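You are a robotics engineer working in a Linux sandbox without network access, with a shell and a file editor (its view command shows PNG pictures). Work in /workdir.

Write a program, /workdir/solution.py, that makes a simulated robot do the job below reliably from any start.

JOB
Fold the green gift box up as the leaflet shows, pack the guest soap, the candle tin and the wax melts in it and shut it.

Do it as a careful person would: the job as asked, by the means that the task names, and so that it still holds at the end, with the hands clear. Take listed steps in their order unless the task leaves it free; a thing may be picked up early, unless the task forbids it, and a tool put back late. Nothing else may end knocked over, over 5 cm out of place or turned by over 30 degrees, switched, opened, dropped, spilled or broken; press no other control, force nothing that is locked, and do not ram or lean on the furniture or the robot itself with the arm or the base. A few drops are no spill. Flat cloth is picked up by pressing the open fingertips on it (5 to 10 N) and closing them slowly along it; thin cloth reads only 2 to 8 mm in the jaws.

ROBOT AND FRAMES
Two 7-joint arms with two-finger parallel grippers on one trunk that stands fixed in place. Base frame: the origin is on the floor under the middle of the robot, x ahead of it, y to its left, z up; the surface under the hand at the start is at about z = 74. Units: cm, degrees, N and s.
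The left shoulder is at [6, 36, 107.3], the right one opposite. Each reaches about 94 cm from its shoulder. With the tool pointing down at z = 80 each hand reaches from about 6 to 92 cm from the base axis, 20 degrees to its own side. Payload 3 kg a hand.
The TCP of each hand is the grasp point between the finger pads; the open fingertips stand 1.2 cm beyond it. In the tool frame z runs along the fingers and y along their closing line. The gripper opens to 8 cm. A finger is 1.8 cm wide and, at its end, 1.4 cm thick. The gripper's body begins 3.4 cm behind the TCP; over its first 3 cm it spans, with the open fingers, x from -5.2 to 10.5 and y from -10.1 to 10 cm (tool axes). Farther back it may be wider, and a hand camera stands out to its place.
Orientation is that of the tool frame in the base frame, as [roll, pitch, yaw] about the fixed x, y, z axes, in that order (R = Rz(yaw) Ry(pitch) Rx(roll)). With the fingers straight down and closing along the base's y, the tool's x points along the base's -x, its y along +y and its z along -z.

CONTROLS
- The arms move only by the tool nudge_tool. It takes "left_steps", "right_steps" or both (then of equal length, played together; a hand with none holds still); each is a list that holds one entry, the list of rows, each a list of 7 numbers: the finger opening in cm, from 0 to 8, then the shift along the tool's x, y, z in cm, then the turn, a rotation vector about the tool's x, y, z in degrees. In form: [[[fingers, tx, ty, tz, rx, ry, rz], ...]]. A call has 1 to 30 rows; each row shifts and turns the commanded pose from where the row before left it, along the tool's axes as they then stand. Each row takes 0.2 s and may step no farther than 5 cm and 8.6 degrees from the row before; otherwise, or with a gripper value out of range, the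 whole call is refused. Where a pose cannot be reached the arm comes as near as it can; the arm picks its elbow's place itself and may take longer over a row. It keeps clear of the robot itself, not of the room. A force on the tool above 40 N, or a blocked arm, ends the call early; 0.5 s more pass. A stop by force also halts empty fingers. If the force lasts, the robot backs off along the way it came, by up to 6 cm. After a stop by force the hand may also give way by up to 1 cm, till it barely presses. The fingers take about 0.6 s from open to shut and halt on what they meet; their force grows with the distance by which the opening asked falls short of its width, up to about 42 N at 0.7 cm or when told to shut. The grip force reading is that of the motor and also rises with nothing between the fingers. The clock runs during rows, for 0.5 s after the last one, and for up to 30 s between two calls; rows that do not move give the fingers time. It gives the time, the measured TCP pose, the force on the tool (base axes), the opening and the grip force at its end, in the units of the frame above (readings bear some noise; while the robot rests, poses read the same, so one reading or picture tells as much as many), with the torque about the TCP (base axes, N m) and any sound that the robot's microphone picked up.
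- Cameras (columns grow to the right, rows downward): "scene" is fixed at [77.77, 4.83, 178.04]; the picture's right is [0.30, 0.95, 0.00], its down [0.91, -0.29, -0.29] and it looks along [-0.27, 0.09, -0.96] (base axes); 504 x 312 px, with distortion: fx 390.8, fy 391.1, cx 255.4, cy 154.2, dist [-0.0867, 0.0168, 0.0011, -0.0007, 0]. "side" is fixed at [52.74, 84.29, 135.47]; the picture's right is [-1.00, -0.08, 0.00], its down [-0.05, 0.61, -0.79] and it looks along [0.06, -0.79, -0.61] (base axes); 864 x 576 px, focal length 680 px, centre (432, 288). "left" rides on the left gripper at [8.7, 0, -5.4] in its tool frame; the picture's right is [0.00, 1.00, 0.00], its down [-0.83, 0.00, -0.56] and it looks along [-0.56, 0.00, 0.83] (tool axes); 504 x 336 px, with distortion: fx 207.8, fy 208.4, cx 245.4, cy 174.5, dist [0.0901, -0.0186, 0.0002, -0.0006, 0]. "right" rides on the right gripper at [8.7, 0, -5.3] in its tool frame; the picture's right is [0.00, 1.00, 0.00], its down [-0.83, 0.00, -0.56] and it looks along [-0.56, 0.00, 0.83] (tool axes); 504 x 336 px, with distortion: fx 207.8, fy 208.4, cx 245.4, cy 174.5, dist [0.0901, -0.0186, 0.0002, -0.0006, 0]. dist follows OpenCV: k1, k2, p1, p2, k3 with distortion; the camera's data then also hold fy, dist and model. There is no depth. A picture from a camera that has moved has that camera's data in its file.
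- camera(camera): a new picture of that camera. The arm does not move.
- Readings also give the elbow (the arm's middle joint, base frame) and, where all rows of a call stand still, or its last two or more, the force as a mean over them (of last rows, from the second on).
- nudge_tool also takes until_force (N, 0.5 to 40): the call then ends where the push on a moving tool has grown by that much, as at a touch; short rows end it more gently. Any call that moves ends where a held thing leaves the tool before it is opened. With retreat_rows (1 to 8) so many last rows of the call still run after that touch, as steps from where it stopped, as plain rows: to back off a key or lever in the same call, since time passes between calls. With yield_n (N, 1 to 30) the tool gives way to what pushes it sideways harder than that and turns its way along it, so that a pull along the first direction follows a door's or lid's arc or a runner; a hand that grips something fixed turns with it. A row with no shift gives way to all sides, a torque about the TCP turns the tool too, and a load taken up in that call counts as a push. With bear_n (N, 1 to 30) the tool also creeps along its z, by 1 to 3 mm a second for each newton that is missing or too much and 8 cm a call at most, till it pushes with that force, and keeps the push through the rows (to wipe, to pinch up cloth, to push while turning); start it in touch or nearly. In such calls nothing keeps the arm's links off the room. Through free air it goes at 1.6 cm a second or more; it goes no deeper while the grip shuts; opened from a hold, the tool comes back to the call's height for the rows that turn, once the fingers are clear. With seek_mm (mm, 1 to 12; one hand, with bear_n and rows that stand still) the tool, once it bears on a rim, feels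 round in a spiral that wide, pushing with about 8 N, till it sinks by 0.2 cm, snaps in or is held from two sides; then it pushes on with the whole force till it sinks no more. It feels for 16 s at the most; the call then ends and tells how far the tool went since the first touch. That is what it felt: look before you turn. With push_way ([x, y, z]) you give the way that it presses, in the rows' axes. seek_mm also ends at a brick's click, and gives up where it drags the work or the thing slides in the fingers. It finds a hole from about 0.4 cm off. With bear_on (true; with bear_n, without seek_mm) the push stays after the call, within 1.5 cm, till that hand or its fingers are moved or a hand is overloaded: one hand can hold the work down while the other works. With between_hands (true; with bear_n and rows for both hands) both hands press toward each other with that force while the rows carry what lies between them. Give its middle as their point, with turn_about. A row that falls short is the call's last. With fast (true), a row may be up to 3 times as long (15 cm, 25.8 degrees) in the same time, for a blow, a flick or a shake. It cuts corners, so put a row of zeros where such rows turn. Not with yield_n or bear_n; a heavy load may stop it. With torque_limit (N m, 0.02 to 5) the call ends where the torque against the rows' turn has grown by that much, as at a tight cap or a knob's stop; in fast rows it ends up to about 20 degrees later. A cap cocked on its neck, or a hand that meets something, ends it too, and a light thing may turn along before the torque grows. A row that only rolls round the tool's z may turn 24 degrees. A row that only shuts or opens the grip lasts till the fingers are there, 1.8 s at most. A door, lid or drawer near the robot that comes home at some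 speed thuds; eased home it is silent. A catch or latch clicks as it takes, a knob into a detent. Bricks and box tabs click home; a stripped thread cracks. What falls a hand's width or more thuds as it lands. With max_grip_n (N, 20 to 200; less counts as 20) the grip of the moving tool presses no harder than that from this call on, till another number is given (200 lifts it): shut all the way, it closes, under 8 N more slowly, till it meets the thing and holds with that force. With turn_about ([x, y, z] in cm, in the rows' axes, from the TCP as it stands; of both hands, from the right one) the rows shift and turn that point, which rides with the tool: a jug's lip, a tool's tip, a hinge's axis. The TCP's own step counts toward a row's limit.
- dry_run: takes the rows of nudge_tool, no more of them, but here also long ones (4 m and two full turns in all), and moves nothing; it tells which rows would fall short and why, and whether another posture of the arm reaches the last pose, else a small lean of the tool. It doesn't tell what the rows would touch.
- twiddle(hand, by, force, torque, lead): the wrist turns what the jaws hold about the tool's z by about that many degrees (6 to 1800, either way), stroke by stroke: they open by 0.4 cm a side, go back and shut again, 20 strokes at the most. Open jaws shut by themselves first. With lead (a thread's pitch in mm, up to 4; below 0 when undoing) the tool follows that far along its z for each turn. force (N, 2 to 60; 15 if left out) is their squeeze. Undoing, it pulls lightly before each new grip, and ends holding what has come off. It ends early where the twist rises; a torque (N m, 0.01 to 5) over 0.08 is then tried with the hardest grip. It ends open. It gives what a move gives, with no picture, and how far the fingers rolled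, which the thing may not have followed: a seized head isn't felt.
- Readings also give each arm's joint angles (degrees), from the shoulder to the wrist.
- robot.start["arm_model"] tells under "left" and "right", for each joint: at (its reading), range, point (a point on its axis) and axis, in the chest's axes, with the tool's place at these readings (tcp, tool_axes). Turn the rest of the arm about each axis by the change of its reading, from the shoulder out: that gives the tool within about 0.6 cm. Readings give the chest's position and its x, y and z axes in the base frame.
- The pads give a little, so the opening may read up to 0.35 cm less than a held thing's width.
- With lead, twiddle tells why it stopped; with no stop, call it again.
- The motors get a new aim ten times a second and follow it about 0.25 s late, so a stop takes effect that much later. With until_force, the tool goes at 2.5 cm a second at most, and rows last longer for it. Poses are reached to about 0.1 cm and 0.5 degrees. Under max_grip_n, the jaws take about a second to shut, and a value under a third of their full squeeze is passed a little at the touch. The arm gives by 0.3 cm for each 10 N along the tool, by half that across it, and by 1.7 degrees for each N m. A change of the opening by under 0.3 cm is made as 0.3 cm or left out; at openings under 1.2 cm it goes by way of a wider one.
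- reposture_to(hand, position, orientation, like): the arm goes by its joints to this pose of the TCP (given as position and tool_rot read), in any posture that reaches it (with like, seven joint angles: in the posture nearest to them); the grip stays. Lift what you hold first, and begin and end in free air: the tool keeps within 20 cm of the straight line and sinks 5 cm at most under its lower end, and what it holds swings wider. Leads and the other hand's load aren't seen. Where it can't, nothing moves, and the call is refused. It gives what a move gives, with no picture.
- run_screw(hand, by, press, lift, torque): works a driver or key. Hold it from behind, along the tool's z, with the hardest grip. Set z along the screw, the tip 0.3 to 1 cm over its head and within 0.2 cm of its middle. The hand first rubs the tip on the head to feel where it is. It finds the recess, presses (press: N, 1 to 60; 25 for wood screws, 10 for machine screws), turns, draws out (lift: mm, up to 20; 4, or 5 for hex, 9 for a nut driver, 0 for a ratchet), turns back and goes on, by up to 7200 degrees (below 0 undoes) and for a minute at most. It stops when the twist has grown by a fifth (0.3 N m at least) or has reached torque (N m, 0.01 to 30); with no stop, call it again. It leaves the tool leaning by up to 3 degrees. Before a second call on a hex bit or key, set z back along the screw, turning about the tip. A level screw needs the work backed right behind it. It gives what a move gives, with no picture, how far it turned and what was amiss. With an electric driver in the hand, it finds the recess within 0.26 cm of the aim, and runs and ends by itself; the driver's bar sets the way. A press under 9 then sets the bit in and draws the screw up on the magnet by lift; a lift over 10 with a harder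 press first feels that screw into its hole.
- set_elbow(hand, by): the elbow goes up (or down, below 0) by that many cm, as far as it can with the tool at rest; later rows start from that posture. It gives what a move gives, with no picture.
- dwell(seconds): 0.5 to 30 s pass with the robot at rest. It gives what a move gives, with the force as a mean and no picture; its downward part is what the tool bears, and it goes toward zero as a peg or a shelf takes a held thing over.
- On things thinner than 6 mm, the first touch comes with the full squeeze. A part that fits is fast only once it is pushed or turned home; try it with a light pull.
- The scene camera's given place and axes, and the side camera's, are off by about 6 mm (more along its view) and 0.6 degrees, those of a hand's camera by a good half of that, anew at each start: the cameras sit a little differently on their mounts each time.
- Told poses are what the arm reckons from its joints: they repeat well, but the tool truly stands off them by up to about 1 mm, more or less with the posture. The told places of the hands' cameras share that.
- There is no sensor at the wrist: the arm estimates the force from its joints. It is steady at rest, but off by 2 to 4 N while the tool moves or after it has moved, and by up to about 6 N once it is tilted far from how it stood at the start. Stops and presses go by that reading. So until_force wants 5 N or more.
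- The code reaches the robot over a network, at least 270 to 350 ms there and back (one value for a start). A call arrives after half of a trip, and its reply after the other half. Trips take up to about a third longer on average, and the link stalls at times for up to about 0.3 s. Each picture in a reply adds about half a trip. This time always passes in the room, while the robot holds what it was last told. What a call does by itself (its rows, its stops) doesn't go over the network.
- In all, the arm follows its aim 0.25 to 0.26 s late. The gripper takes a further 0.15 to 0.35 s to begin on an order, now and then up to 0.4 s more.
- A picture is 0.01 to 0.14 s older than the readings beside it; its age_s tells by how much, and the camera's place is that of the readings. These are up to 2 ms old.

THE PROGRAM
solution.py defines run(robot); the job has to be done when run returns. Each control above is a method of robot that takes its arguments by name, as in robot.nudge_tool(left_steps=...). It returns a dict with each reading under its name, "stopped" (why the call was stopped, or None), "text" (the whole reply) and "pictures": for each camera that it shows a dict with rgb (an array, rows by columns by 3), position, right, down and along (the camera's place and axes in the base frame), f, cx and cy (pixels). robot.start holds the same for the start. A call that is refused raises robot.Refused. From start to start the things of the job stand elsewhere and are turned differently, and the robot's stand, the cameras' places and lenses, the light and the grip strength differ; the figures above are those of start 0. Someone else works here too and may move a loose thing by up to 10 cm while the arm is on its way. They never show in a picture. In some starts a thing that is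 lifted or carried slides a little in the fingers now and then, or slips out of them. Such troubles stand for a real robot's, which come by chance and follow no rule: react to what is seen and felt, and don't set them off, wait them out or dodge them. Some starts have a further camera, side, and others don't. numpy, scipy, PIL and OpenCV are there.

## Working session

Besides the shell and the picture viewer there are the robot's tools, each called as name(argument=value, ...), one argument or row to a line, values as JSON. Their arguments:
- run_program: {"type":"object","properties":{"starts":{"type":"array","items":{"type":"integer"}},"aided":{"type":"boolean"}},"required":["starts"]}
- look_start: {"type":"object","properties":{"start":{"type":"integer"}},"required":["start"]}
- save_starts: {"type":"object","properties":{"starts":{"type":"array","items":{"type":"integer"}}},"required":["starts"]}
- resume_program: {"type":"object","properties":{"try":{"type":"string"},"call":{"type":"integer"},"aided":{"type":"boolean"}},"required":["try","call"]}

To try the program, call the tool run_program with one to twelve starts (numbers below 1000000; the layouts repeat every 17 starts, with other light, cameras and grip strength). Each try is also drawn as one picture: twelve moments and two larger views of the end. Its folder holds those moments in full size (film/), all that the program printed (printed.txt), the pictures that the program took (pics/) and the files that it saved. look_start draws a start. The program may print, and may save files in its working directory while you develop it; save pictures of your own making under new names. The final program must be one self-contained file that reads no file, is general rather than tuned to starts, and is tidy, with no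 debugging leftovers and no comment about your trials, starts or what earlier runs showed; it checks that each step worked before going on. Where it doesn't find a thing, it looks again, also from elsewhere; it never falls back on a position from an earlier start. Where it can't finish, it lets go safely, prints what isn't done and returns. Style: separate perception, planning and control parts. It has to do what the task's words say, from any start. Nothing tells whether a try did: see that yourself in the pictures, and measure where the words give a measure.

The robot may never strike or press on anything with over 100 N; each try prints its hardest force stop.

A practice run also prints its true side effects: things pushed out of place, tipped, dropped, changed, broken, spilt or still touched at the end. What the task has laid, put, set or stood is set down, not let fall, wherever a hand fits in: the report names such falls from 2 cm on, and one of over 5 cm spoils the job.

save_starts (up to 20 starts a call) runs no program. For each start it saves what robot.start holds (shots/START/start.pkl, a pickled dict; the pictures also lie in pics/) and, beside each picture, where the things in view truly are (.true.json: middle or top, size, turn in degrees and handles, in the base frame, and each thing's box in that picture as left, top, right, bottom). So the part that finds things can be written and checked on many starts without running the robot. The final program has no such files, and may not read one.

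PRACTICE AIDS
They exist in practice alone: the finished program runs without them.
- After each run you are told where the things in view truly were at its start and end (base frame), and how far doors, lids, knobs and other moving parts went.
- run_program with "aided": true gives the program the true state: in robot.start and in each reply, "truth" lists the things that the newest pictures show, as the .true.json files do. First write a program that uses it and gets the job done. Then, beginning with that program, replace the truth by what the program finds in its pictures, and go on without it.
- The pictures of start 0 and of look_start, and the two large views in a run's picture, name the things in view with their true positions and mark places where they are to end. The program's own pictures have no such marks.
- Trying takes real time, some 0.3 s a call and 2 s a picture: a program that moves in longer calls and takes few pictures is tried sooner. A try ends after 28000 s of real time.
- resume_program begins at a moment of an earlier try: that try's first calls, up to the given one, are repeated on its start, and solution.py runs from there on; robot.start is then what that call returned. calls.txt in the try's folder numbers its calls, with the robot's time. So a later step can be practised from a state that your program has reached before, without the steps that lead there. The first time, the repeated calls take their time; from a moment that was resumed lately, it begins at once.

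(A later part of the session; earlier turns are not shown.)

```bash
cd /workdir; cat src/3_planning.py src/4_arms.py
```

```text
# ---------------------------------------------------------------------------------------------
# Planning
# ---------------------------------------------------------------------------------------------

Block = namedtuple('Block', 'frame half_u half_v height')

# Heights of the fingertips above the table.
GRASP_HEIGHT, OVER_ITEMS, OVER_WALLS, OVER_ALL = 0.9, 4.2, 7.4, 29.0

PACKING = {'guest soap': (2.1, 3.0, 90), 'candle tin': (0, -3.8, 90), 'wax melts': (-3.7, 2.3, 0)}  # u, v, turn


class Scene:
    """What is known of the table and the things on it."""

    def __init__(self):
        self.table_edge = self.leaflet = self.box = None
        self.items = {}

    def inside(self, name):
        return name in self.items and within_walls(self.box, self.items[name])

    def packed(self, name):
        """Whether an item lies in the box and clear of where the wings and the flap will go."""
        return self.inside(name) and abs(self.box.local(self.items[name].point(rim_of(ITEMS[name])))).max() < GOAL + 0.7

    def move_box(self, box):
        for name in filter(self.inside, ITEMS):
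            u, v, _ = self.box.local(self.items[name].origin)
            self.items[name] = box.offset(u, v, self.items[name].yaw - self.box.yaw)
        self.box = box

    def obstacles(self, but):
        """Everything that the right hand must miss when it handles an item."""
        box, wall, middle = self.box, WALL + CARD, LEAFLET_DEPTH / 2
        blocks = [Block(self.leaflet.offset(middle, 0), middle, LEAFLET_WIDTH / 2, LEAFLET_HEIGHT)]
        for name, frame in self.items.items():
            if name != but:
                kind = ITEMS[name]
                turns, half = ((0, 30, 60), 0.4) if kind.round else ((0,), 0.5)
                blocks += [Block(frame.offset(0, 0, by), half * kind.length, half * kind.width, kind.height + CARD)
                           for by in turns]
        if box.angles:
            blocks += [Block(box.offset(side * SIDE_HINGE, 0), CARD / 2, END_HINGE, wall) for side in (-1, 1)]
            blocks += [Block(box.offset(0, side * EAR_HINGE), SIDE_HINGE, 0.45, wall) for side in (-1, 1)]
            blocks.append(Block(box.offset(0, 22), SIDE_HINGE, 7, 16))
            if not box.locked:
                blocks.append(Block(box.offset(0, -12), SIDE_HINGE, 4, 8))
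        return blocks


def within_walls(box, frame):
    return box.locked and abs(box.local(frame.origin)).max() < SIDE_HINGE


def gap(points, blocks):
    """How near the points, taken along their last axis but one, come to any of the blocks."""
    gaps = []
    for frame, half_u, half_v, height in blocks:
        beyond = abs(frame.local(points)) - [half_u, half_v, height]
        gaps.append(np.linalg.norm(np.maximum(beyond, 0), axis=-1) + np.minimum(beyond.max(axis=-1), 0))
    return np.min(gaps, axis=(0, -1))


class Grasp(namedtuple('Grasp', 'name spot axes opening')):
    """A hold on an item from above: the jaws close across the spot's u."""

    def at(self, point, yaw=None):
        return self._replace(spot=Frame(*point[:2], self.spot.yaw if yaw is None else yaw))

    def pose(self, z, grip=0.0):
        return self.spot.pose((0, 0, z), self.axes, grip)

    def item_points(self, z=GRASP_HEIGHT):
        return self.spot.point(rim_of(ITEMS[self.name]) + (z - GRASP_HEIGHT) * UP)

    def finger_points(self, z=GRASP_HEIGHT):
        pad = self.opening / 2
        return self._placed([(x, side * y, TIP) for side in (-1, 1) for x in (-HALF_FINGER, 0, HALF_FINGER)
                             for y in (pad, pad + FINGER + 0.1)], z)

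    def body_points(self, z=GRASP_HEIGHT):
        """Points a little outside the gripper's body and its camera."""
        return self._placed([(x, y, -5) for x in (-4, 4) for y in (-11.5, -6, 6, 11.5)] + [(12, 0, -6), (-6.5, 0, -6)], z)

    def hand_points(self, z=GRASP_HEIGHT):
        return np.r_[self.finger_points(z), self.body_points(z)]

    def _placed(self, points, z):
        pose = self.pose(z)
        return pose.p + np.array(points) @ pose.R.T


def work_place(scene):
    """Where the blank leaves room for the hands before the leaflet and lies well on the table."""
    hands = np.array([(24, -15, 0), (24, 15, 0), (21, 36, 0)])
    for x in np.arange(max(scene.table_edge + 16, 49), scene.table_edge + 11, -0.5):
        place = Frame(x, 6, -2)
        if np.all(scene.leaflet.local(place.point(hands))[:, 0] < 0):
            break
    return place


def lane(box, place):
    """The ground that the blank sweeps on its way to the work place, and the fingers there."""
    blocks = [Block(place.offset(0, 7), 16, 30, 9)]
    for part in np.linspace(0, 1, 8):
        x, y, _ = box.origin + part * (place.origin - box.origin)
        blocks.append(Block(Frame(x, y, box.yaw + part * wrapped(place.yaw - box.yaw)).offset(0, 7.4), 13.2, 26.8, 9))
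    return blocks


def in_the_way(scene, blocks):
    return [name for name, frame in scene.items.items() if gap(frame.point(rim_of(ITEMS[name])), blocks) < 1.5]


def lean_to_reach(frame, shoulder):
    """How far the fingers have to point outward to reach a place."""
    return np.interp(np.linalg.norm((frame.origin - shoulder)[:2]), [76, 82, 86, 90], [0, 14, 25, 38])


def plan_grasp(scene, name, shoulder, like=90):
    """The grasp with most room round the hand, near a wrist angle, and the room that it has."""
    kind, frame, blocks = ITEMS[name], scene.items[name], scene.obstacles(name)
    lean, outward = lean_to_reach(frame, shoulder), unit((frame.origin - shoulder) * [1, 1, 0])
    options = []
    for yaw in np.arange(-180, 360, 15) if kind.round else frame.yaw + np.arange(-360, 361, 180):
        spot = Frame(*frame.origin[:2], yaw)
        way = outward @ spot.R
        for spare in (1.4, 0.9, 0.5) if WRIST_RANGE[0] <= yaw <= WRIST_RANGE[1] else ():
            grasp = Grasp(name, spot, turn(np.cross(way, UP), lean) @ lengthwise(), kind.width + 2 * spare)
            room, body = min(gap(grasp.hand_points(), blocks), spare), grasp.body_points()
            low = max(0, TABLE + 4 - body[:, 2].min()) + 4 * abs(way[1]) * sin(lean)
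            wide = max(0, abs(body[:, 1]).max() - abs(shoulder[1]) - 12)
            options.append((room - 0.3 * low - 0.1 * wide - 0.002 * abs(yaw - like), room, grasp))
    _, room, grasp = max(options, key=lambda option: option[0])
    return grasp, room


def free_ground(scene, step):
    return level_grid(np.arange(scene.table_edge + 7, 73, step), np.arange(-38, -19, step), TABLE).reshape(-1, 1, 3)


def plan_parking(scene, grasp, keep_clear):
    """The same grasp over the nearest free spot on the right hand's side of the table."""
    spots, blocks = free_ground(scene, 1.0), scene.obstacles(grasp.name)
    shifts = spots - grasp.spot.origin
    item = grasp.item_points() + shifts
    room = np.minimum(gap(item, blocks) - 2, gap(grasp.hand_points() + shifts, blocks))
    merit = 8 * np.minimum(room, 2.5) + 30 * np.minimum(gap(item, keep_clear), 3.5) - np.linalg.norm(shifts[:, 0], axis=1)
    return grasp.at(spots[np.argmax(merit), 0])


def plan_packing(scene, grasp):
    """The grasp over the item's place in the box, or over the nearest with room; None without any."""
    box, blocks, (u, v, square) = scene.box, scene.obstacles(grasp.name), PACKING[grasp.name]
    spots = np.array([u, v, 0]) + level_grid(*[np.arange(-10, 10.1, 0.4)] * 2, CARD).reshape(-1, 1, 3)
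    options = []
    for by in (0, 90):
        yaws = box.yaw + square + by + np.arange(-360, 361, 180)
        yaw = min(yaws[(yaws >= WRIST_RANGE[0]) & (yaws <= WRIST_RANGE[1])], key=lambda yaw: abs(yaw - grasp.spot.yaw))
        centred = grasp.at(box.origin, yaw)._replace(opening=ITEMS[grasp.name].width + 0.9)
        item = centred.item_points() + box.way(spots)
        room = np.min([gap(item, blocks), gap(centred.hand_points() + box.way(spots), blocks),
                       GOAL + 0.3 - abs(box.local(item)).max(axis=(1, 2))], axis=0)
        merit = np.minimum(room, 0.3) - 0.01 * np.linalg.norm(spots[:, 0, :2] - [u, v], axis=1) - by / 3000
        best = np.argmax(merit)
        options.append((merit[best], room[best], centred.at(box.point(spots[best, 0]))))
    _, room, target = max(options, key=lambda option: option[0])
    return target if room > 0.1 else None


def plan_route(scene, grasp, target):
    """Poses that carry an item low from one grasp to another and turn it where there is room."""
    box, blocks = scene.box, scene.obstacles(grasp.name)
    if within_walls(box, grasp.spot):
        return [grasp.pose(OVER_WALLS), target.pose(OVER_WALLS)]
    if within_walls(box, target.spot):
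        entry = target.at(box.point((box.local(target.spot.origin)[0], -15, 0)))
        return plan_route(scene, grasp, entry) + [entry.pose(OVER_WALLS), target.pose(OVER_WALLS)]

    def carried(hold):
        return np.r_[hold.hand_points(OVER_ITEMS), hold.item_points(OVER_ITEMS)]

    spots = np.r_[free_ground(scene, 3.0), [[grasp.spot.origin], [target.spot.origin]]]
    turning = [grasp.at(grasp.spot.origin, yaw) for yaw in np.linspace(grasp.spot.yaw, target.spot.yaw, 8)]
    room = np.min([gap(carried(hold) + part * (spots - hold.spot.origin), blocks) for hold, part in
                   [(hold, 1) for hold in turning] + [(end, k / 8) for end in (grasp, target) for k in range(1, 8)]], axis=0)
    length = sum(np.linalg.norm(spots[:, 0] - end.spot.origin, axis=1) for end in (grasp, target))
    via = spots[np.argmax(40 * np.minimum(room, 0.75) - length), 0]
    return [hold.pose(OVER_ITEMS) for hold in (grasp, grasp.at(via), target.at(via), target)]


# ---------------------------------------------------------------------------------------------
# Control: the arms
# ---------------------------------------------------------------------------------------------

class Setback(Exception):
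    """A step did not go as planned; the job looks again and repeats it."""


class Unfinished(Exception):
    """The job cannot go on."""


class Linkage:
    """One arm's joints: which posture suits a pose, and how far the arm gives under a load."""

    STIFFNESS = np.array([1550, 1550, 1550, 1550, 500, 300, 50.0])  # N m / rad

    def __init__(self, start, hand):
        model = start['arm_model'][hand]
        chest, axes = np.array(start['chest position']), np.array(start['chest axes'])
        self.hand, self.side = hand, HANDS[hand]
        self.zero, self.range = np.array(model['at']), np.array(model['range'])
        self.points = np.array(model['point']) @ axes + chest
        self.axes = np.array([unit(a) for a in np.array(model['axis']) @ axes])
        self.tcp = np.array(model['tcp']) @ axes + chest
        self.tool = (np.array(model['tool_axes']) @ axes).T

    def chain(self, joints):
        """The TCP, the tool's axes, and a point and the axis of each joint."""
        R, t, points, axes = np.eye(3), np.zeros(3), [], []
        for point, axis, angle in zip(self.points, self.axes, np.array(joints) - self.zero):
            points.append(R @ point + t)
            axes.append(R @ axis)
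            joint = turn(axis, angle)
            t = t + R @ (point - joint @ point)
            R = R @ joint
        return R @ self.tcp + t, R @ self.tool, np.array(points), np.array(axes)

    def posture(self, pose):
        """Joint angles for a pose with the elbow straight up, where it is clear of the room."""

        def miss(joints):
            tcp, tool, _, _ = self.chain(joints)
            return np.r_[tcp - pose.p, 20 * (tool - pose.R).ravel(), 0.1 * joints[2]]

        x, y, _ = pose.p - self.points[0]
        heading = math.degrees(math.atan2(-self.side * y, x))
        seed = [heading, 10, 0, 125, 0, 45, heading + self.side * wrist_angle(self.hand, pose.R)]
        return least_squares(miss, np.clip(seed, *(self.range + [1, -1]).T), bounds=self.range.T, max_nfev=25).x

    def give(self, joints, wrench):
        """Shift (cm) and turn (rad) of the TCP under a force and a torque (N m)."""
        tcp, _, points, axes = self.chain(joints)
        jacobian = np.vstack([np.cross(axes, tcp - points).T / 100, axes.T])
        motion = jacobian @ (jacobian.T @ wrench / self.STIFFNESS)
        return 100 * motion[:3], motion[3:]


class Arms:
    """Moves both hands through poses of the base frame and keeps their latest readings."""

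    MAX_ROWS = 30

    def __init__(self, robot):
        self.robot = robot
        self.readings = robot.start
        self.linkage = {hand: Linkage(robot.start, hand) for hand in HANDS}
        self.aim = {hand: self.pose(hand) for hand in HANDS}
        self.clicks = 0

    def pose(self, hand):
        R = Rotation.from_euler('xyz', self.readings[hand + '_tool_rot'], degrees=True).as_matrix()
        return Pose(np.array(self.readings[hand + '_position']), R, min(OPEN, max(0.0, self.width(hand))))

    def where(self, hand, tool_point=(0, 0, TIP)):
        pose = self.pose(hand)
        return pose.p + pose.R @ np.asarray(tool_point, float)

    def force(self, hand):
        return np.array(self.readings[hand + '_contact_force'])

    def width(self, hand):
        return self.readings[hand + '_grip_width']

    def joints(self, hand):
        return self.readings[hand + '_joint angles']

    def loaded(self, hand, pose, loads):
        """The aim that brings the tool to a pose while it bears the loads, as (tool point, force)."""
        wrench = sum(np.r_[force, np.cross(pose.R @ np.asarray(point) / 100, force)] for point, force in loads)
        shift, twist = self.linkage[hand].give(self.joints(hand), wrench)
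        return Pose(pose.p - shift, Rotation.from_rotvec(-twist).as_matrix() @ pose.R, pose.grip)

    def move(self, ways, step=4.0, swing=7.5, **options):
        """Take each hand through its poses, at most step cm and swing degrees a row."""
        paths = {hand: self._path(hand, way, step, swing) for hand, way in ways.items()}
        rows = max(len(path) for path in paths.values())
        paths = {hand: path + path[-1:] * (rows - len(path)) for hand, path in paths.items()}
        for first in range(0, rows, self.MAX_ROWS):
            stop = self._nudge({hand: path[first:first + self.MAX_ROWS] for hand, path in paths.items()}, options)
            if not stop:
                continue
            if 'left the tool' in stop:
                row = first + int(re.search(r'row (\d+)', stop).group(1)) - 1
                return self.move({hand: path[min(row, rows - 1):] for hand, path in paths.items()}, **options)
            if 'until_force' in options and 'as was asked' in stop:
                return True
            raise Setback(stop)
        return False

    def settle(self):
        """Bring hands that stand off their aim onto it."""
        ways = {}
        for hand, aim in self.aim.items():
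            pose = self.pose(hand)
            off = Rotation.from_matrix(pose.R @ aim.R.T).magnitude()
            astray = np.linalg.norm(pose.p - aim.p) > 0.15 or off > 0.012
            if astray and np.linalg.norm(self.force(hand)) < 5:
                ways[hand] = [aim]
                self._adopt(hand)
        if ways:
            self.move(ways)

    def reach(self, ways, **options):
        self.move(ways, **options)
        self.settle()

    def stand(self, ways):
        """Go through free air, and take up each arm's usual posture at the end of its way."""
        self.move(ways)
        for hand in ways:
            pose = self.aim[hand]
            posture = self.linkage[hand].posture(pose)
            if abs(posture - self.joints(hand)).max() < 15:
                continue
            try:
                self.readings = self.robot.reposture_to(
                    hand=hand, position=pose.p.tolist(), like=posture.tolist(),
                    orientation=Rotation.from_matrix(pose.R).as_euler('xyz', degrees=True).tolist())
            except self.robot.Refused:
                log('REFUSED ' + hand)  #D
                continue
            self._adopt(hand)
            if self.readings['stopped']:
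                raise Setback(self.readings['stopped'])

    def lift(self, by, *hands):
        self.move({hand: [shifted(self.aim[hand], by * UP)] for hand in hands})

    def grip(self, hand, opening, **options):
        self.move({hand: [self.aim[hand]._replace(grip=opening)] * 4}, **options)

    def bear(self, hand, force, grip=None, keep=False):
        """Press straight down with a force; with keep, go on pressing while the other hand works."""
        aim = self.aim[hand] if grip is None else self.aim[hand]._replace(grip=grip)
        options = {'bear_on': True} if keep else {}
        self.move({hand: [aim] * 6}, bear_n=force, push_way=(aim.R.T @ DOWN).tolist(), **options)

    def touch(self, hand, depth=2.5):
        """Go down until the fingers meet something; tells whether they did."""
        return self.move({hand: [shifted(self.aim[hand], depth * DOWN)]}, step=0.25, until_force=5)

    def picture(self, camera):
        return self.robot.camera(camera=camera)['pictures'][camera]

    def _adopt(self, hand):
        self.aim[hand] = self.pose(hand)._replace(grip=self.aim[hand].grip)

    def _path(self, hand, way, step, swing):
        path, start = [], self.aim[hand]
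        for goal in way:
            yaw = wrist_angle(hand, goal.R) - wrist_angle(hand, start.R)
            tilt = Rotation.from_matrix(start.R.T @ turn(UP, -yaw) @ goal.R).as_rotvec()
            rows = max(1, math.ceil(np.linalg.norm(goal.p - start.p) / step),
                       math.ceil(np.linalg.norm(np.degrees(start.R @ tilt) + yaw * UP) / swing))
            for part in np.arange(1, rows + 1) / rows:
                R = turn(UP, yaw * part) @ start.R @ Rotation.from_rotvec(tilt * part).as_matrix()
                path.append(Pose(start.p + (goal.p - start.p) * part, R, goal.grip))
            start = goal
        return path

    def _nudge(self, paths, options):
        steps = {}
        for hand, path in paths.items():
            rows = []
            for pose in path:
                last = self.aim[hand]
                twist = Rotation.from_matrix(last.R.T @ pose.R).as_rotvec(degrees=True)
                rows.append([float(pose.grip), *(last.R.T @ (pose.p - last.p)).tolist(), *twist.tolist()])
                self.aim[hand] = pose
            steps[hand + '_steps'] = [rows]
        self.readings = self.robot.nudge_tool(**steps, **options)
        self.clicks += str(self.readings.get('heard', '')).count('click')
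        short = [f'{key}: {why}' for key, why in self.readings.items() if 'out of reach' in key]
        stop = self.readings['stopped'] or ', '.join(short)
        if stop or 'bear_n' in options:
            for hand in paths:
                self._adopt(hand)
        return stop
```

```bash
cd /workdir; cat src/5_skills.py
```

```text
# ---------------------------------------------------------------------------------------------
# Control: folding
# ---------------------------------------------------------------------------------------------

class Flap:
    """A panel on the rim of the blank, with the hand that folds it by its outer finger."""

    def __init__(self, arms, box, name, hand, hinge, outward, camera, width, lean=0.0, gain=1.0, binding=20):
        self.arms, self.hand, self.width, self.lean, self.gain = arms, hand, width, lean, gain
        self.angle, self.standing = box[name], box[name] > 40
        self.binding = binding  # N cm that the crease resists with when it is folded right over
        self.hinge = box.point([*hinge, 0])
        self.outward, self.camera = box.way(outward), box.way(camera)
        self.outer = np.sign(np.cross(DOWN, self.camera) @ self.outward)
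        self.corner = HALF_FINGER if lean else 0.0
        self.straddle = width + 1.2

    def pad(self, grip):
        """The lower edge of the outer finger's pad, in the tool frame."""
        return np.array([self.corner, self.outer * grip / 2, TIP])

    def pose(self, out, up, roll=0.0, grip=OPEN, inward=0.0, down=0.0, hold=0.0):
        """The aim for the pad's edge, measured from the hinge, as it pushes inward and down and
        the inner finger holds the blank down."""
        R = turn(np.cross(self.outward, UP), roll) @ tool_axes(
            DOWN * cos(self.lean) - self.camera * sin(self.lean), self.camera)
        pad = self.pad(grip)
        inner = [self.corner, -self.outer * (grip / 2 + 1.15), TIP]
        finger_give = inward / 60 if grip < OPEN else 0.0
        at = self.hinge + self.outward * (out - finger_give) + UP * up
        loads = [(pad, self.outward * inward + UP * down), (inner, UP * hold)]
        return self.arms.loaded(self.hand, Pose(at - R @ pad, R, grip), loads)

    def thrust(self, angle):
        """The force that the hand bears along the panel."""
        angle *= self.gain
        return self.arms.force(self.hand) @ (self.outward * cos(angle) + UP * sin(angle))

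    def scooped(self, angle, thrust):
        """The pad wedged against the panel's cut edge, carrying it up by friction."""
        angle *= self.gain
        slant = angle - math.degrees(math.asin(min(1.9 * angle, 25) / self.width / thrust))
        up = 0.18 + self.width * sin(angle) - CARD / 2 * cos(angle)
        roll = math.degrees(math.asin((up - 0.33) / 9.15))
        out = self.width * cos(angle) + CARD / 2 * sin(angle)
        return self.pose(out, up, roll, OPEN, thrust * cos(slant), thrust * sin(slant), 5)

    def bent(self, angle, pushing=True, clear=0.0):
        """The pad pushing the panel, once it stands off the table, to an angle."""
        moment = np.interp(angle, [20, 60, 138, 143], [24, 18, 18, self.binding]) if pushing else 0.0
        if angle <= 90:
            out = self.width * cos(angle) + CARD / 2 * sin(angle) + clear
            up = CARD / 2 + self.width * sin(angle) - CARD / 2 * cos(angle) - 0.9
            roll = np.interp(angle, [25, 70], [-3, 0])
            return self.pose(out, up, roll, self.straddle, moment / self.width / sin(angle), 2 * pushing)
        reach = self.width - 0.9
        out = reach * cos(angle) + CARD / 2 * sin(angle)
        up = CARD / 2 + reach * sin(angle) - CARD / 2 * cos(angle)
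        return self.pose(out, up, 0, self.straddle, moment / reach * sin(angle), -moment / reach * cos(angle))

    def start(self):
        """The angle at which the pad takes the panel up for bending."""
        return min(self.angle, 85) if self.standing else 18


def facing_flaps(arms, box, panel, hinge, width, middle, binding):
    """Two panels across the blank from each other, with a hand brought over each."""
    flaps = [Flap(arms, box, name, hand, (side * hinge, middle + 2.3 * side), side * U, side * V, width, 24, 1, binding)
             for name, (hand, side) in zip(both(panel), HANDS.items())]
    arms.move({hand: [arms.aim[hand]._replace(R=box.R @ crosswise(hand, 24))] for hand in HANDS})
    arms.stand({hand: [box.pose((8 * side, middle + 7 * side, 15), crosswise(hand, 24), OPEN)]
                for hand, side in HANDS.items()})
    return flaps


def wings(arms, box):
    return facing_flaps(arms, box, 'wing', WING_HINGE, WING, WING_MIDDLE, 20)


def sides(arms, box):
    return facing_flaps(arms, box, 'side', SIDE_HINGE, WALL, -2, 55)


def lid_flap(arms, box):
    return Flap(arms, box, 'flap', 'left', (0, FLAP_HINGE), V, -U, FLAP)


def ends(arms, box):
    return [lid_flap(arms, box), Flap(arms, box, 'inner wall', 'right', (0, -14.1), -V, -U, 5.0, gain=1.2)]


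def scoop(arms, flaps, thrust):
    """Break the creases of two opposite panels that lie flat, by squeezing their cut edges."""

    def together(way, **options):
        arms.move({flap.hand: way(flap) for flap in flaps}, **options)

    together(lambda f: [f.pose(f.width + 0.85, 9, -4), f.pose(f.width + 0.85, 3, -4)])
    arms.settle()
    together(lambda f: [f.pose(f.width + 0.85, 0.8, -4)], step=1)
    together(lambda f: [f.pose(f.width + 0.85, -0.1, -4, down=3)], step=0.3)
    for flap in flaps:
        flap.hinge[2] += np.clip(arms.where(flap.hand, flap.pad(OPEN))[2] - 0.05 - flap.hinge[2], -0.2, 0.3)
    log('table', [f.hinge[2] for f in flaps])  #D
    together(lambda f: [f.pose(f.width + 0.85, 0.03, -4, down=4), f.pose(f.width, 0.03, -4, down=4),
                    f.pose(f.width, 0.03, -4, inward=8, down=4)], step=0.3)
    together(lambda f: [f.pose(f.width, 0.03, -1.7, OPEN, 8, 3, 3), f.pose(f.width, 0.03, -1.7, OPEN, thrust, 2, 6)],
         step=0.3, swing=1)
    asked = thrust + np.clip(thrust - np.mean([f.thrust(0) for f in flaps]), -4, 8)
    together(lambda f: [f.pose(f.width, 0.03, -1.7, OPEN, asked, 2, 6)])
    log('squeezed %.1f' % asked)  #D
    for angle in range(6, 43, 6):
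        together(lambda f: [f.scooped(angle - 3, asked), f.scooped(angle, asked)])
        felt = np.mean([f.thrust(angle) for f in flaps])
        log('scoop %d %.1f %.1f' % (angle, asked, felt))  #D
        asked = np.clip(asked + 0.5 * (thrust - felt - angle / 30), thrust - 8, thrust + 9)
    together(lambda f: [f.pose(f.width + 0.85, f.width * sin(42 * f.gain), 12), f.pose(f.width + 0.85, 8)], step=0.8)
    log('scooped')  #D


def straddle(arms, flaps):
    """Put each hand's outer finger against the cut edge of its panel, scooped or standing."""

    def above(flap):
        out, up = (flap.width * cos(flap.start()) + 2.5, 6) if flap.standing else (flap.width + 1, 3)
        return [flap.pose(out, height, 0, flap.straddle) for height in (9, up)]

    arms.reach({f.hand: above(f) for f in flaps})
    arms.move({f.hand: [f.bent(f.start(), False, clear=2.3 if f.standing else 1), f.bent(f.start(), False)]
               for f in flaps}, step=0.7)


def bend(arms, flap, angle):
    """Fold a straddled panel over to an angle, and come back with it."""
    arms.move({flap.hand: [flap.bent(a) for a in [*np.arange(flap.start(), angle - 2, 5), angle]]}, step=1)
    log('bent')  #D
    if angle > 140:
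        wanted = flap.bent(angle, pushing=False)
        short = np.clip(arms.pose(flap.hand).p[2] - wanted.p[2], 0, 0.4)
        arms.move({flap.hand: [shifted(arms.aim[flap.hand], 1.3 * short * DOWN)] * 2}, step=0.2)
        log('short %.2f' % short)  #D
    arms.move({flap.hand: [flap.bent(a, False) for a in [*np.arange(angle, 92, -8), 90]]}, step=1)
    flap.standing = True


def bend_pair(arms, flaps, angle, enough):
    """Fold two opposite panels in turn; the idle hand keeps the blank from sliding."""
    straddle(arms, flaps)
    for flap, idle in zip(flaps, flaps[::-1]):
        if flap.angle < enough:
            if idle.standing:
                arms.move({idle.hand: [idle.pose(CARD / 2, idle.width - 3.6, 0, idle.straddle)]}, step=0.7)
            bend(arms, flap, angle)
    arms.move({f.hand: [f.pose(3, f.width - 1.5, 0, f.straddle), f.pose(3, 10, 0, f.straddle)] for f in flaps}, step=1)
    log('released')  #D


def hold_down(arms, box, hand, v, force):
    """Pin the blank to the table with the open fingers."""
    arms.reach({hand: [box.pose((0, v, z), lengthwise(), OPEN) for z in (10, 2.3)]})
    if not arms.touch(hand, 3):
        raise Setback('the %s hand did not meet the blank' % hand)
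    arms.bear(hand, force, keep=True)


def fold_ear(arms, box, hand, side):
    """Swing an ear round into the box and squeeze it against its side wall."""
    end, wide = HANDS[hand], 6.5

    def pad(inward, beyond, grip=wide, z=3.5):
        at = (side * (SIDE_HINGE - inward + grip / 2), end * (EAR_HINGE + beyond), z + 0.34)
        return box.pose(at, crosswise(hand, 22), grip, (-HALF_FINGER, 0, TIP))

    def swung(angle, reach=4.4):
        lag = np.interp(angle, [60, 110], [1.3, 0])
        return pad(reach * sin(angle) - CARD / 2 * cos(angle) - lag, reach * cos(angle) + CARD / 2 * sin(angle))

    arms.reach({hand: [pad(-4.6, 4.2, z=9), pad(-4.6, 4.2, z=6.2)]})
    arms.move({hand: [pad(-4.6, 4.2)] + [swung(a) for a in range(10, 121, 10)] + [pad(3.3, -4)]}, step=1)
    arms.move({hand: [pad(1.05, -4, 1.2)] * 4}, step=0.4)
    log('ear squeezed')  #D
    arms.move({hand: [pad(3.6, -4)] * 3 + [swung(a) for a in (120, 100, 80, 65)]}, step=1)
    arms.lift(6, hand)


def fold_ears(arms, box, hand, ear, enough):
    """Turn a pair of ears in with one hand while the other pins the blank."""
    other, v = ('right', -11) if hand == 'left' else ('left', 12.5)
    arms.stand({hand: [box.pose((0, 18 * HANDS[hand], 16), crosswise(hand, 10), OPEN)]})
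    hold_down(arms, box, other, v, 15)
    for name in ('near', 'far'):
        if box[name + ' ' + ear] < enough:
            fold_ear(arms, box, hand, SIDES[name])


def raise_front(arms, box):
    """With the floor pinned, lift the front panels by their scooped end to crease the front wall."""

    def outer_pad(v, z, lean):
        return box.pose((0, v, z), lengthwise(lean), 6.0, (0, -3, TIP))

    hold_down(arms, box, 'left', 9, 20)
    arms.reach({'right': [outer_pad(-20, 9, 14), outer_pad(-20, 2.5, 14)]})
    arms.move({'right': [outer_pad(*w) for w in (
        (-20, 0.6, 14), (-18.3, 0.6, 14), (-17.3, 1.4, 18), (-16, 2.8, 22), (-14.5, 4.3, 22),
        (-13, 5.5, 22), (-11, 6.8, 22), (-8.7, 7.5, 22))]}, step=0.5)
    log('front up')  #D
    arms.move({'right': [outer_pad(-15, 7.5, 22), outer_pad(-18, 12, 12)]}, step=1)


def press_back_ears(arms, box):
    """Pin the box by the tops of its back ears, which also draws both sides upright."""

    def tips(z, grip):
        return box.pose((0, 8.6, z), crosswise('left', 12), grip)

    arms.stand({'left': [box.pose((0, 14, 18), crosswise('left'), OPEN)]})
    arms.reach({'left': [tips(11, OPEN), tips(6.8, OPEN)]})
    arms.move({'left': [tips(5.5, OPEN), tips(5.2, 7.5), tips(4.9, 7.0)]}, step=0.3)
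    for grip in (7.0, 6.2, 5.4):
        arms.bear('left', 15, grip, keep=True)
        log('ears pressed')  #D


def front_jaws(box, z, grip, v=-8.3):
    """The right hand's jaws astride the finished front wall."""
    return box.pose((0, v, z), lengthwise(), grip)


def roll_front(arms, box):
    """Push the front wall up and roll the inner wall over the ears and down behind it."""

    def inner_pad(v, z, lean, grip=5.3):
        return box.pose((0, v, z), lengthwise(lean), grip, (0, grip / 2, TIP))

    arms.reach({'right': [inner_pad(-17, 12, 12), inner_pad(-17.5, 7.2, 12)]})
    arms.move({'right': [inner_pad(v, z, 12) for v, z in ((-10, 7.5), (-8, 7.6), (-6.6, 7.2), (-6.2, 6.3))]}, step=0.6)
    log('over')  #D
    way = ((-6.5, 5.7, 8, 4), (-6.6, 5, 4, 2.8), (-6.6, 4.3, 0, 2.3), (-6.3, 3.9, 0, 2.6), (-5.4, 3, 0, 3.5),
           (-5.6, 1.8, 0, 3.3), (-6.4, 1.4, 0, 2.4), (-7.2, 1.4, 0, 1.6))
    for place in way:
        arms.move({'right': [inner_pad(*place)] * 2}, step=0.4)
        log(str(place))  #D


def click_tabs(arms, box):
    """Bear on the front wall while the jaws sweep the tabs along the floor into their slots."""
    for force in (20, 26, 16, 30):
        level = box.local(arms.where('right'))[1]
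        arms.move({'right': [front_jaws(box, 1.5, 1.6, level)] + [front_jaws(box, 1.5, 0.0, level)] * 4}, step=0.4)
        log('centred')  #D
        arms.grip('right', 2.0)
        for grip in (2.0, 0.5, 1.3):
            arms.bear('right', force, grip)
            log('tabs %d %.1f' % (force, grip))  #D
        if arms.clicks >= 2:
            break
    arms.grip('right', 3)


def pinch_front(arms, box):
    """Hold the box by its front wall."""
    arms.reach({'right': [front_jaws(box, 12, 3.5), front_jaws(box, 6.5, 3.5)]})
    arms.move({'right': [front_jaws(box, 1.3, 3.5)] + [front_jaws(box, 1.3, 0.0)] * 4}, step=1)
    log('front pinched')  #D


def lock_front(arms, box):
    """Stand the front wall up, roll it over the ears and click its two tabs home."""
    if box['front wall'] > 75 and box['wall top'] + box['inner wall'] > 155:
        pinch_front(arms, box)
    else:
        press_back_ears(arms, box)
        roll_front(arms, box)
        arms.lift(8, 'left')
    click_tabs(arms, box)


def crease_flap(arms, box, angle):
    flap = lid_flap(arms, box)
    straddle(arms, [flap])
    bend(arms, flap, angle)
    arms.move({'left': [flap.pose(3.4, 2.4, 0, flap.straddle)]}, step=1)
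    log('flap creased')  #D


def lift_lid(arms, box, fold):
    """Lift the lid by its flap, which rests at the angle fold, to crease the back wall."""

    def jaws(rise, grip, beyond=0.0):
        def way(angle):
            return np.array([0, cos(angle), sin(angle)])
        at = END_HINGE * V + CARD / 2 * UP + (WALL + LID) * way(rise) + (2.2 + beyond) * way(rise + fold)
        return box.pose(at, lengthwise(rise + fold - 90), grip)

    arms.reach({'left': [jaws(0, 4.0, 4), jaws(0, 4.0)]}, step=1)
    arms.grip('left', 0.0)
    log('flap pinched')  #D
    arms.move({'left': [jaws(rise, 0.0) for rise in range(4, 61, 4)]}, step=1.5)
    log('lifted')  #D
    arms.move({'left': [jaws(rise, 0.0) for rise in range(56, 23, -4)]}, step=1.5)
    arms.move({'left': [jaws(24, 4.0)] * 3 + [jaws(24, 4.0, 7)]})
    log('lid let go')  #D


def behind_lid(box, v, z):
    return box.pose((0, v, z), crosswise('left', 32), OPEN, (-HALF_FINGER, 0, TIP))


def pushing_lid(box, rise):
    """The left fingertips behind the lid while it rises with the back wall."""
    reach = np.interp(rise, [30, 90], [20, 17.5])
    return behind_lid(box, END_HINGE + reach * cos(rise), CARD / 2 + reach * sin(rise))


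def raise_back(arms, box):
    """Push the lid from behind until the back wall stands, and let it spring back."""
    arms.reach({'left': [behind_lid(box, 37, 20), behind_lid(box, 37, 5)]})
    arms.move({'left': [behind_lid(box, 28.5, 3.4)]}, step=1)
    arms.move({'left': [pushing_lid(box, rise) for rise in range(10, 101, 5)]}, step=1.5)
    log('back up')  #D
    arms.move({'left': [pushing_lid(box, rise) for rise in range(95, 29, -5)]}, step=2)
    log('back let go')  #D


def crease_back(arms, box):
    """Crease the lid's flap, lift the lid by it and crease the back wall; the front wall is held."""
    pinch_front(arms, box)
    fold = box['flap']
    if fold < 45:
        crease_flap(arms, box, 120)
        fold = 62
    if box['back wall'] < 4:
        lift_lid(arms, box, fold)
    raise_back(arms, box)
    arms.move({'left': [behind_lid(box, 36, 12)]})
    arms.grip('right', 4)


def on_lid(angle, reach, off=0.0):
    """A point on the outside of the lid, which stands at an angle to the upright back wall."""
    off += CARD / 2
    return np.array([0, END_HINGE - reach * sin(angle) + off * cos(angle),
                     CARD / 2 + WALL + reach * cos(angle) + off * sin(angle)])


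def cradle(box, angle, twist=90):
    """One left fingertip on the lid; as the lid comes down, the other backs up the back wall."""
    span, at = 7.1, on_lid(angle, 6.5 + 2.5 * cos(twist))
    lean = min(32, math.degrees(math.acos((END_HINGE + CARD / 2 - at[1]) / span)))
    at += (on_lid(angle, 0, FINGER * sin(twist)) - on_lid(angle, 0)) * max(0, sin(90 - angle - lean))
    return box.pose(at - U * span / 2 * cos(twist), crosswise('left', lean) @ turn(UP, -twist), span,
                    (-HALF_FINGER * cos(twist), -span / 2, TIP))


def shut_lid(arms, box):
    """Swing the lid over with the left hand; the right holds the box, then tucks the flap in."""

    def front(v, z, edge):
        return box.pose((0, v, z), crosswise('right', 38), OPEN, (edge * HALF_FINGER, 0, TIP))

    def both_fingers(angle, reach):
        return box.pose(on_lid(angle, reach), crosswise('left', 32), 7.1, (-HALF_FINGER, 0, TIP))

    arms.stand({'left': [behind_lid(box, 37, 27)], 'right': [front(-14, 15, 1)]})
    arms.reach({'left': [behind_lid(box, 37, 9), behind_lid(box, 28, 7)], 'right': [front(-8.5, 8, 1)]})
    arms.move({'right': [front(-8.5, 6.3, 1)]}, step=0.7)
    if not arms.touch('right', 1.8):
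        raise Setback('the right hand did not meet the front wall')
    arms.bear('right', 16, keep=True)
    arms.move({'left': [pushing_lid(box, rise) for rise in range(30, 91, 5)]}, step=1.5)
    arms.move({'left': [both_fingers(angle, np.interp(angle, [20, 42], [12, 9])) for angle in range(6, 43, 4)]}, step=1)
    log('lid 42')  #D
    arms.move({'left': [cradle(box, 42, twist) for twist in range(6, 91, 6)]}, step=1)
    log('pivoted')  #D
    arms.reach({'right': [front(-8.8, 6.2, 1), front(-14.5, 8.2, -1), front(-14.5, 10.2, -1)]}, step=0.7)
    log('hold off')  #D
    arms.move({'left': [cradle(box, angle) for angle in range(45, 73, 3)]}, step=0.4)
    log('lid 72')  #D
    for v, z in ((-11.5, 10.2), (-10.2, 9.4), (-9.3, 7.9), (-8.2, 7.4), (-7.2, 6.9)):
        arms.move({'right': [front(v, z, -1)]}, step=0.4)
        log('tuck')  #D
    arms.move({'left': [cradle(box, 79)], 'right': [front(-7.45, 6.8, -1)]}, step=0.15)
    log('lid 79')  #D
    arms.move({'right': [front(-12, 7.5, -1)]}, step=1)
    log('off')  #D
    arms.move({'left': [cradle(box, 85)]}, step=0.2, until_force=18)
    log('lid 85')  #D
    arms.move({'right': [front(-12, 10, 1), front(-6.5, 10, 1), front(-6.5, 8.3, 1)]}, step=1.5)
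    arms.move({'right': [front(-6.5, 5.6, 1)]}, step=0.25, until_force=12)
    log('lid 90')  #D
    arms.move({'left': [shifted(arms.aim['left'], box.way(way)) for way in (0.6 * V + UP, 2 * V + 8 * UP)]}, step=1)
    arms.move({'right': [front(-6.5, 5.15, 1)] * 2}, step=0.2, until_force=20)
    log('pressed')  #D
    arms.lift(3, 'right')


# ---------------------------------------------------------------------------------------------
# Control: carrying
# ---------------------------------------------------------------------------------------------

def drag(arms, box, goal):
    """Slide the flat blank along the table with the left fingertips."""
    aside = Frame(goal.origin[0], min(goal.origin[1], box.origin[1]) - 28, 0)
    arms.stand({'right': [aside.pose((0, 0, 22), lengthwise(), OPEN)]})
    hold_down(arms, box, 'left', 6, 16)
    start, slip = arms.aim['left'], 1.1
    shift = slip * (goal.point(6 * V) - box.point(6 * V))
    twist = np.clip(slip * wrapped(goal.yaw - box.yaw), -50, 50)
    arms.move({'left': [Pose(start.p + shift, turn(UP, twist) @ start.R, OPEN)]}, step=1.5, swing=3, bear_n=16)


def hover(arms, grasp, z):
    """Bring the open right hand over an item, from above everything else if it has far to go."""
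    aim, goal = arms.aim['right'], grasp.pose(z, grasp.opening)
    if np.linalg.norm((goal.p - aim.p)[:2]) > 5 or abs(wrist_angle('right', goal.R) - wrist_angle('right', aim.R)) > 20:
        above = grasp.pose(OVER_ALL, grasp.opening)
        arms.stand({'right': [shifted(aim, (above.p[2] - aim.p[2]) * UP), above]})
    arms.reach({'right': [goal]}, step=3)


def holds(arms, name):
    return arms.aim['right'].grip == 0 and abs(arms.width('right') - ITEMS[name].width) < 0.6


def pick(arms, grasp, floor):
    """Come down round an item and grip it gently."""
    z = floor + GRASP_HEIGHT
    if arms.move({'right': [grasp.pose(z, grasp.opening)]}, step=0.5, until_force=8):
        raise Setback('the fingers came down on something')
    arms.move({'right': [grasp.pose(z)] * 7}, max_grip_n=20)
    log('gripped')  #D
    if not holds(arms, grasp.name):
        raise Setback('the %s is not squarely in the jaws' % grasp.name)


def carry(arms, name, route):
    arms.move({'right': route[:1]}, step=1)
    arms.reach({'right': route[1:]}, step=2, swing=6)
    log('carried')  #D
    if not holds(arms, name):
        raise Setback('the %s slipped out of the jaws' % name)


def put(arms, grasp, floor):
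    """Lower the held item until it stands, and let it go."""
    z = floor + GRASP_HEIGHT
    arms.move({'right': [grasp.pose(z - 0.4)]}, step=0.3, until_force=6)
    log('down')  #D
    if arms.where('right')[2] > TABLE + z + 1.2:
        raise Setback('the %s came down on something' % grasp.name)
    opening = ITEMS[grasp.name].width + 0.9
    arms.grip('right', opening)
    arms.move({'right': [grasp.pose(OVER_WALLS + 1, opening)]}, step=1.5, max_grip_n=200)


# ---------------------------------------------------------------------------------------------
# Control: standing back
# ---------------------------------------------------------------------------------------------

def let_go(arms):
    """Set down whatever item is held, open the jaws a little and draw the fingers straight back."""
    if arms.aim['right'].grip == 0 and arms.width('right') > 3:
        arms.touch('right', max(0.3, arms.where('right')[2] - TABLE - 0.5))
    for hand in HANDS:
        if arms.aim[hand].grip < 2.5:
            arms.grip(hand, min(OPEN, max(arms.width(hand) + 1, 3)), max_grip_n=200)
    low = [hand for hand in HANDS if arms.where(hand)[2] < TABLE + 12]
    if low:
        arms.move({hand: [shifted(arms.aim[hand], -5 * arms.aim[hand].R[:, 2])] for hand in low}, step=1.5)


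def stand_back(arms, frame, views):
    """Draw the hands up and apart along a frame's v, and then to their places for looking."""
    ways = {}
    for hand, view in views.items():
        aim, side = arms.aim[hand], HANDS[hand]
        _, out, up = frame.local(view.p) - frame.local(aim.p)
        ways[hand] = [shifted(aim, frame.way((0, side * max(0, side * by), max(0, up)))) for by in (0, out)]
    arms.move(ways)
    arms.stand({hand: [view] for hand, view in views.items()})
```

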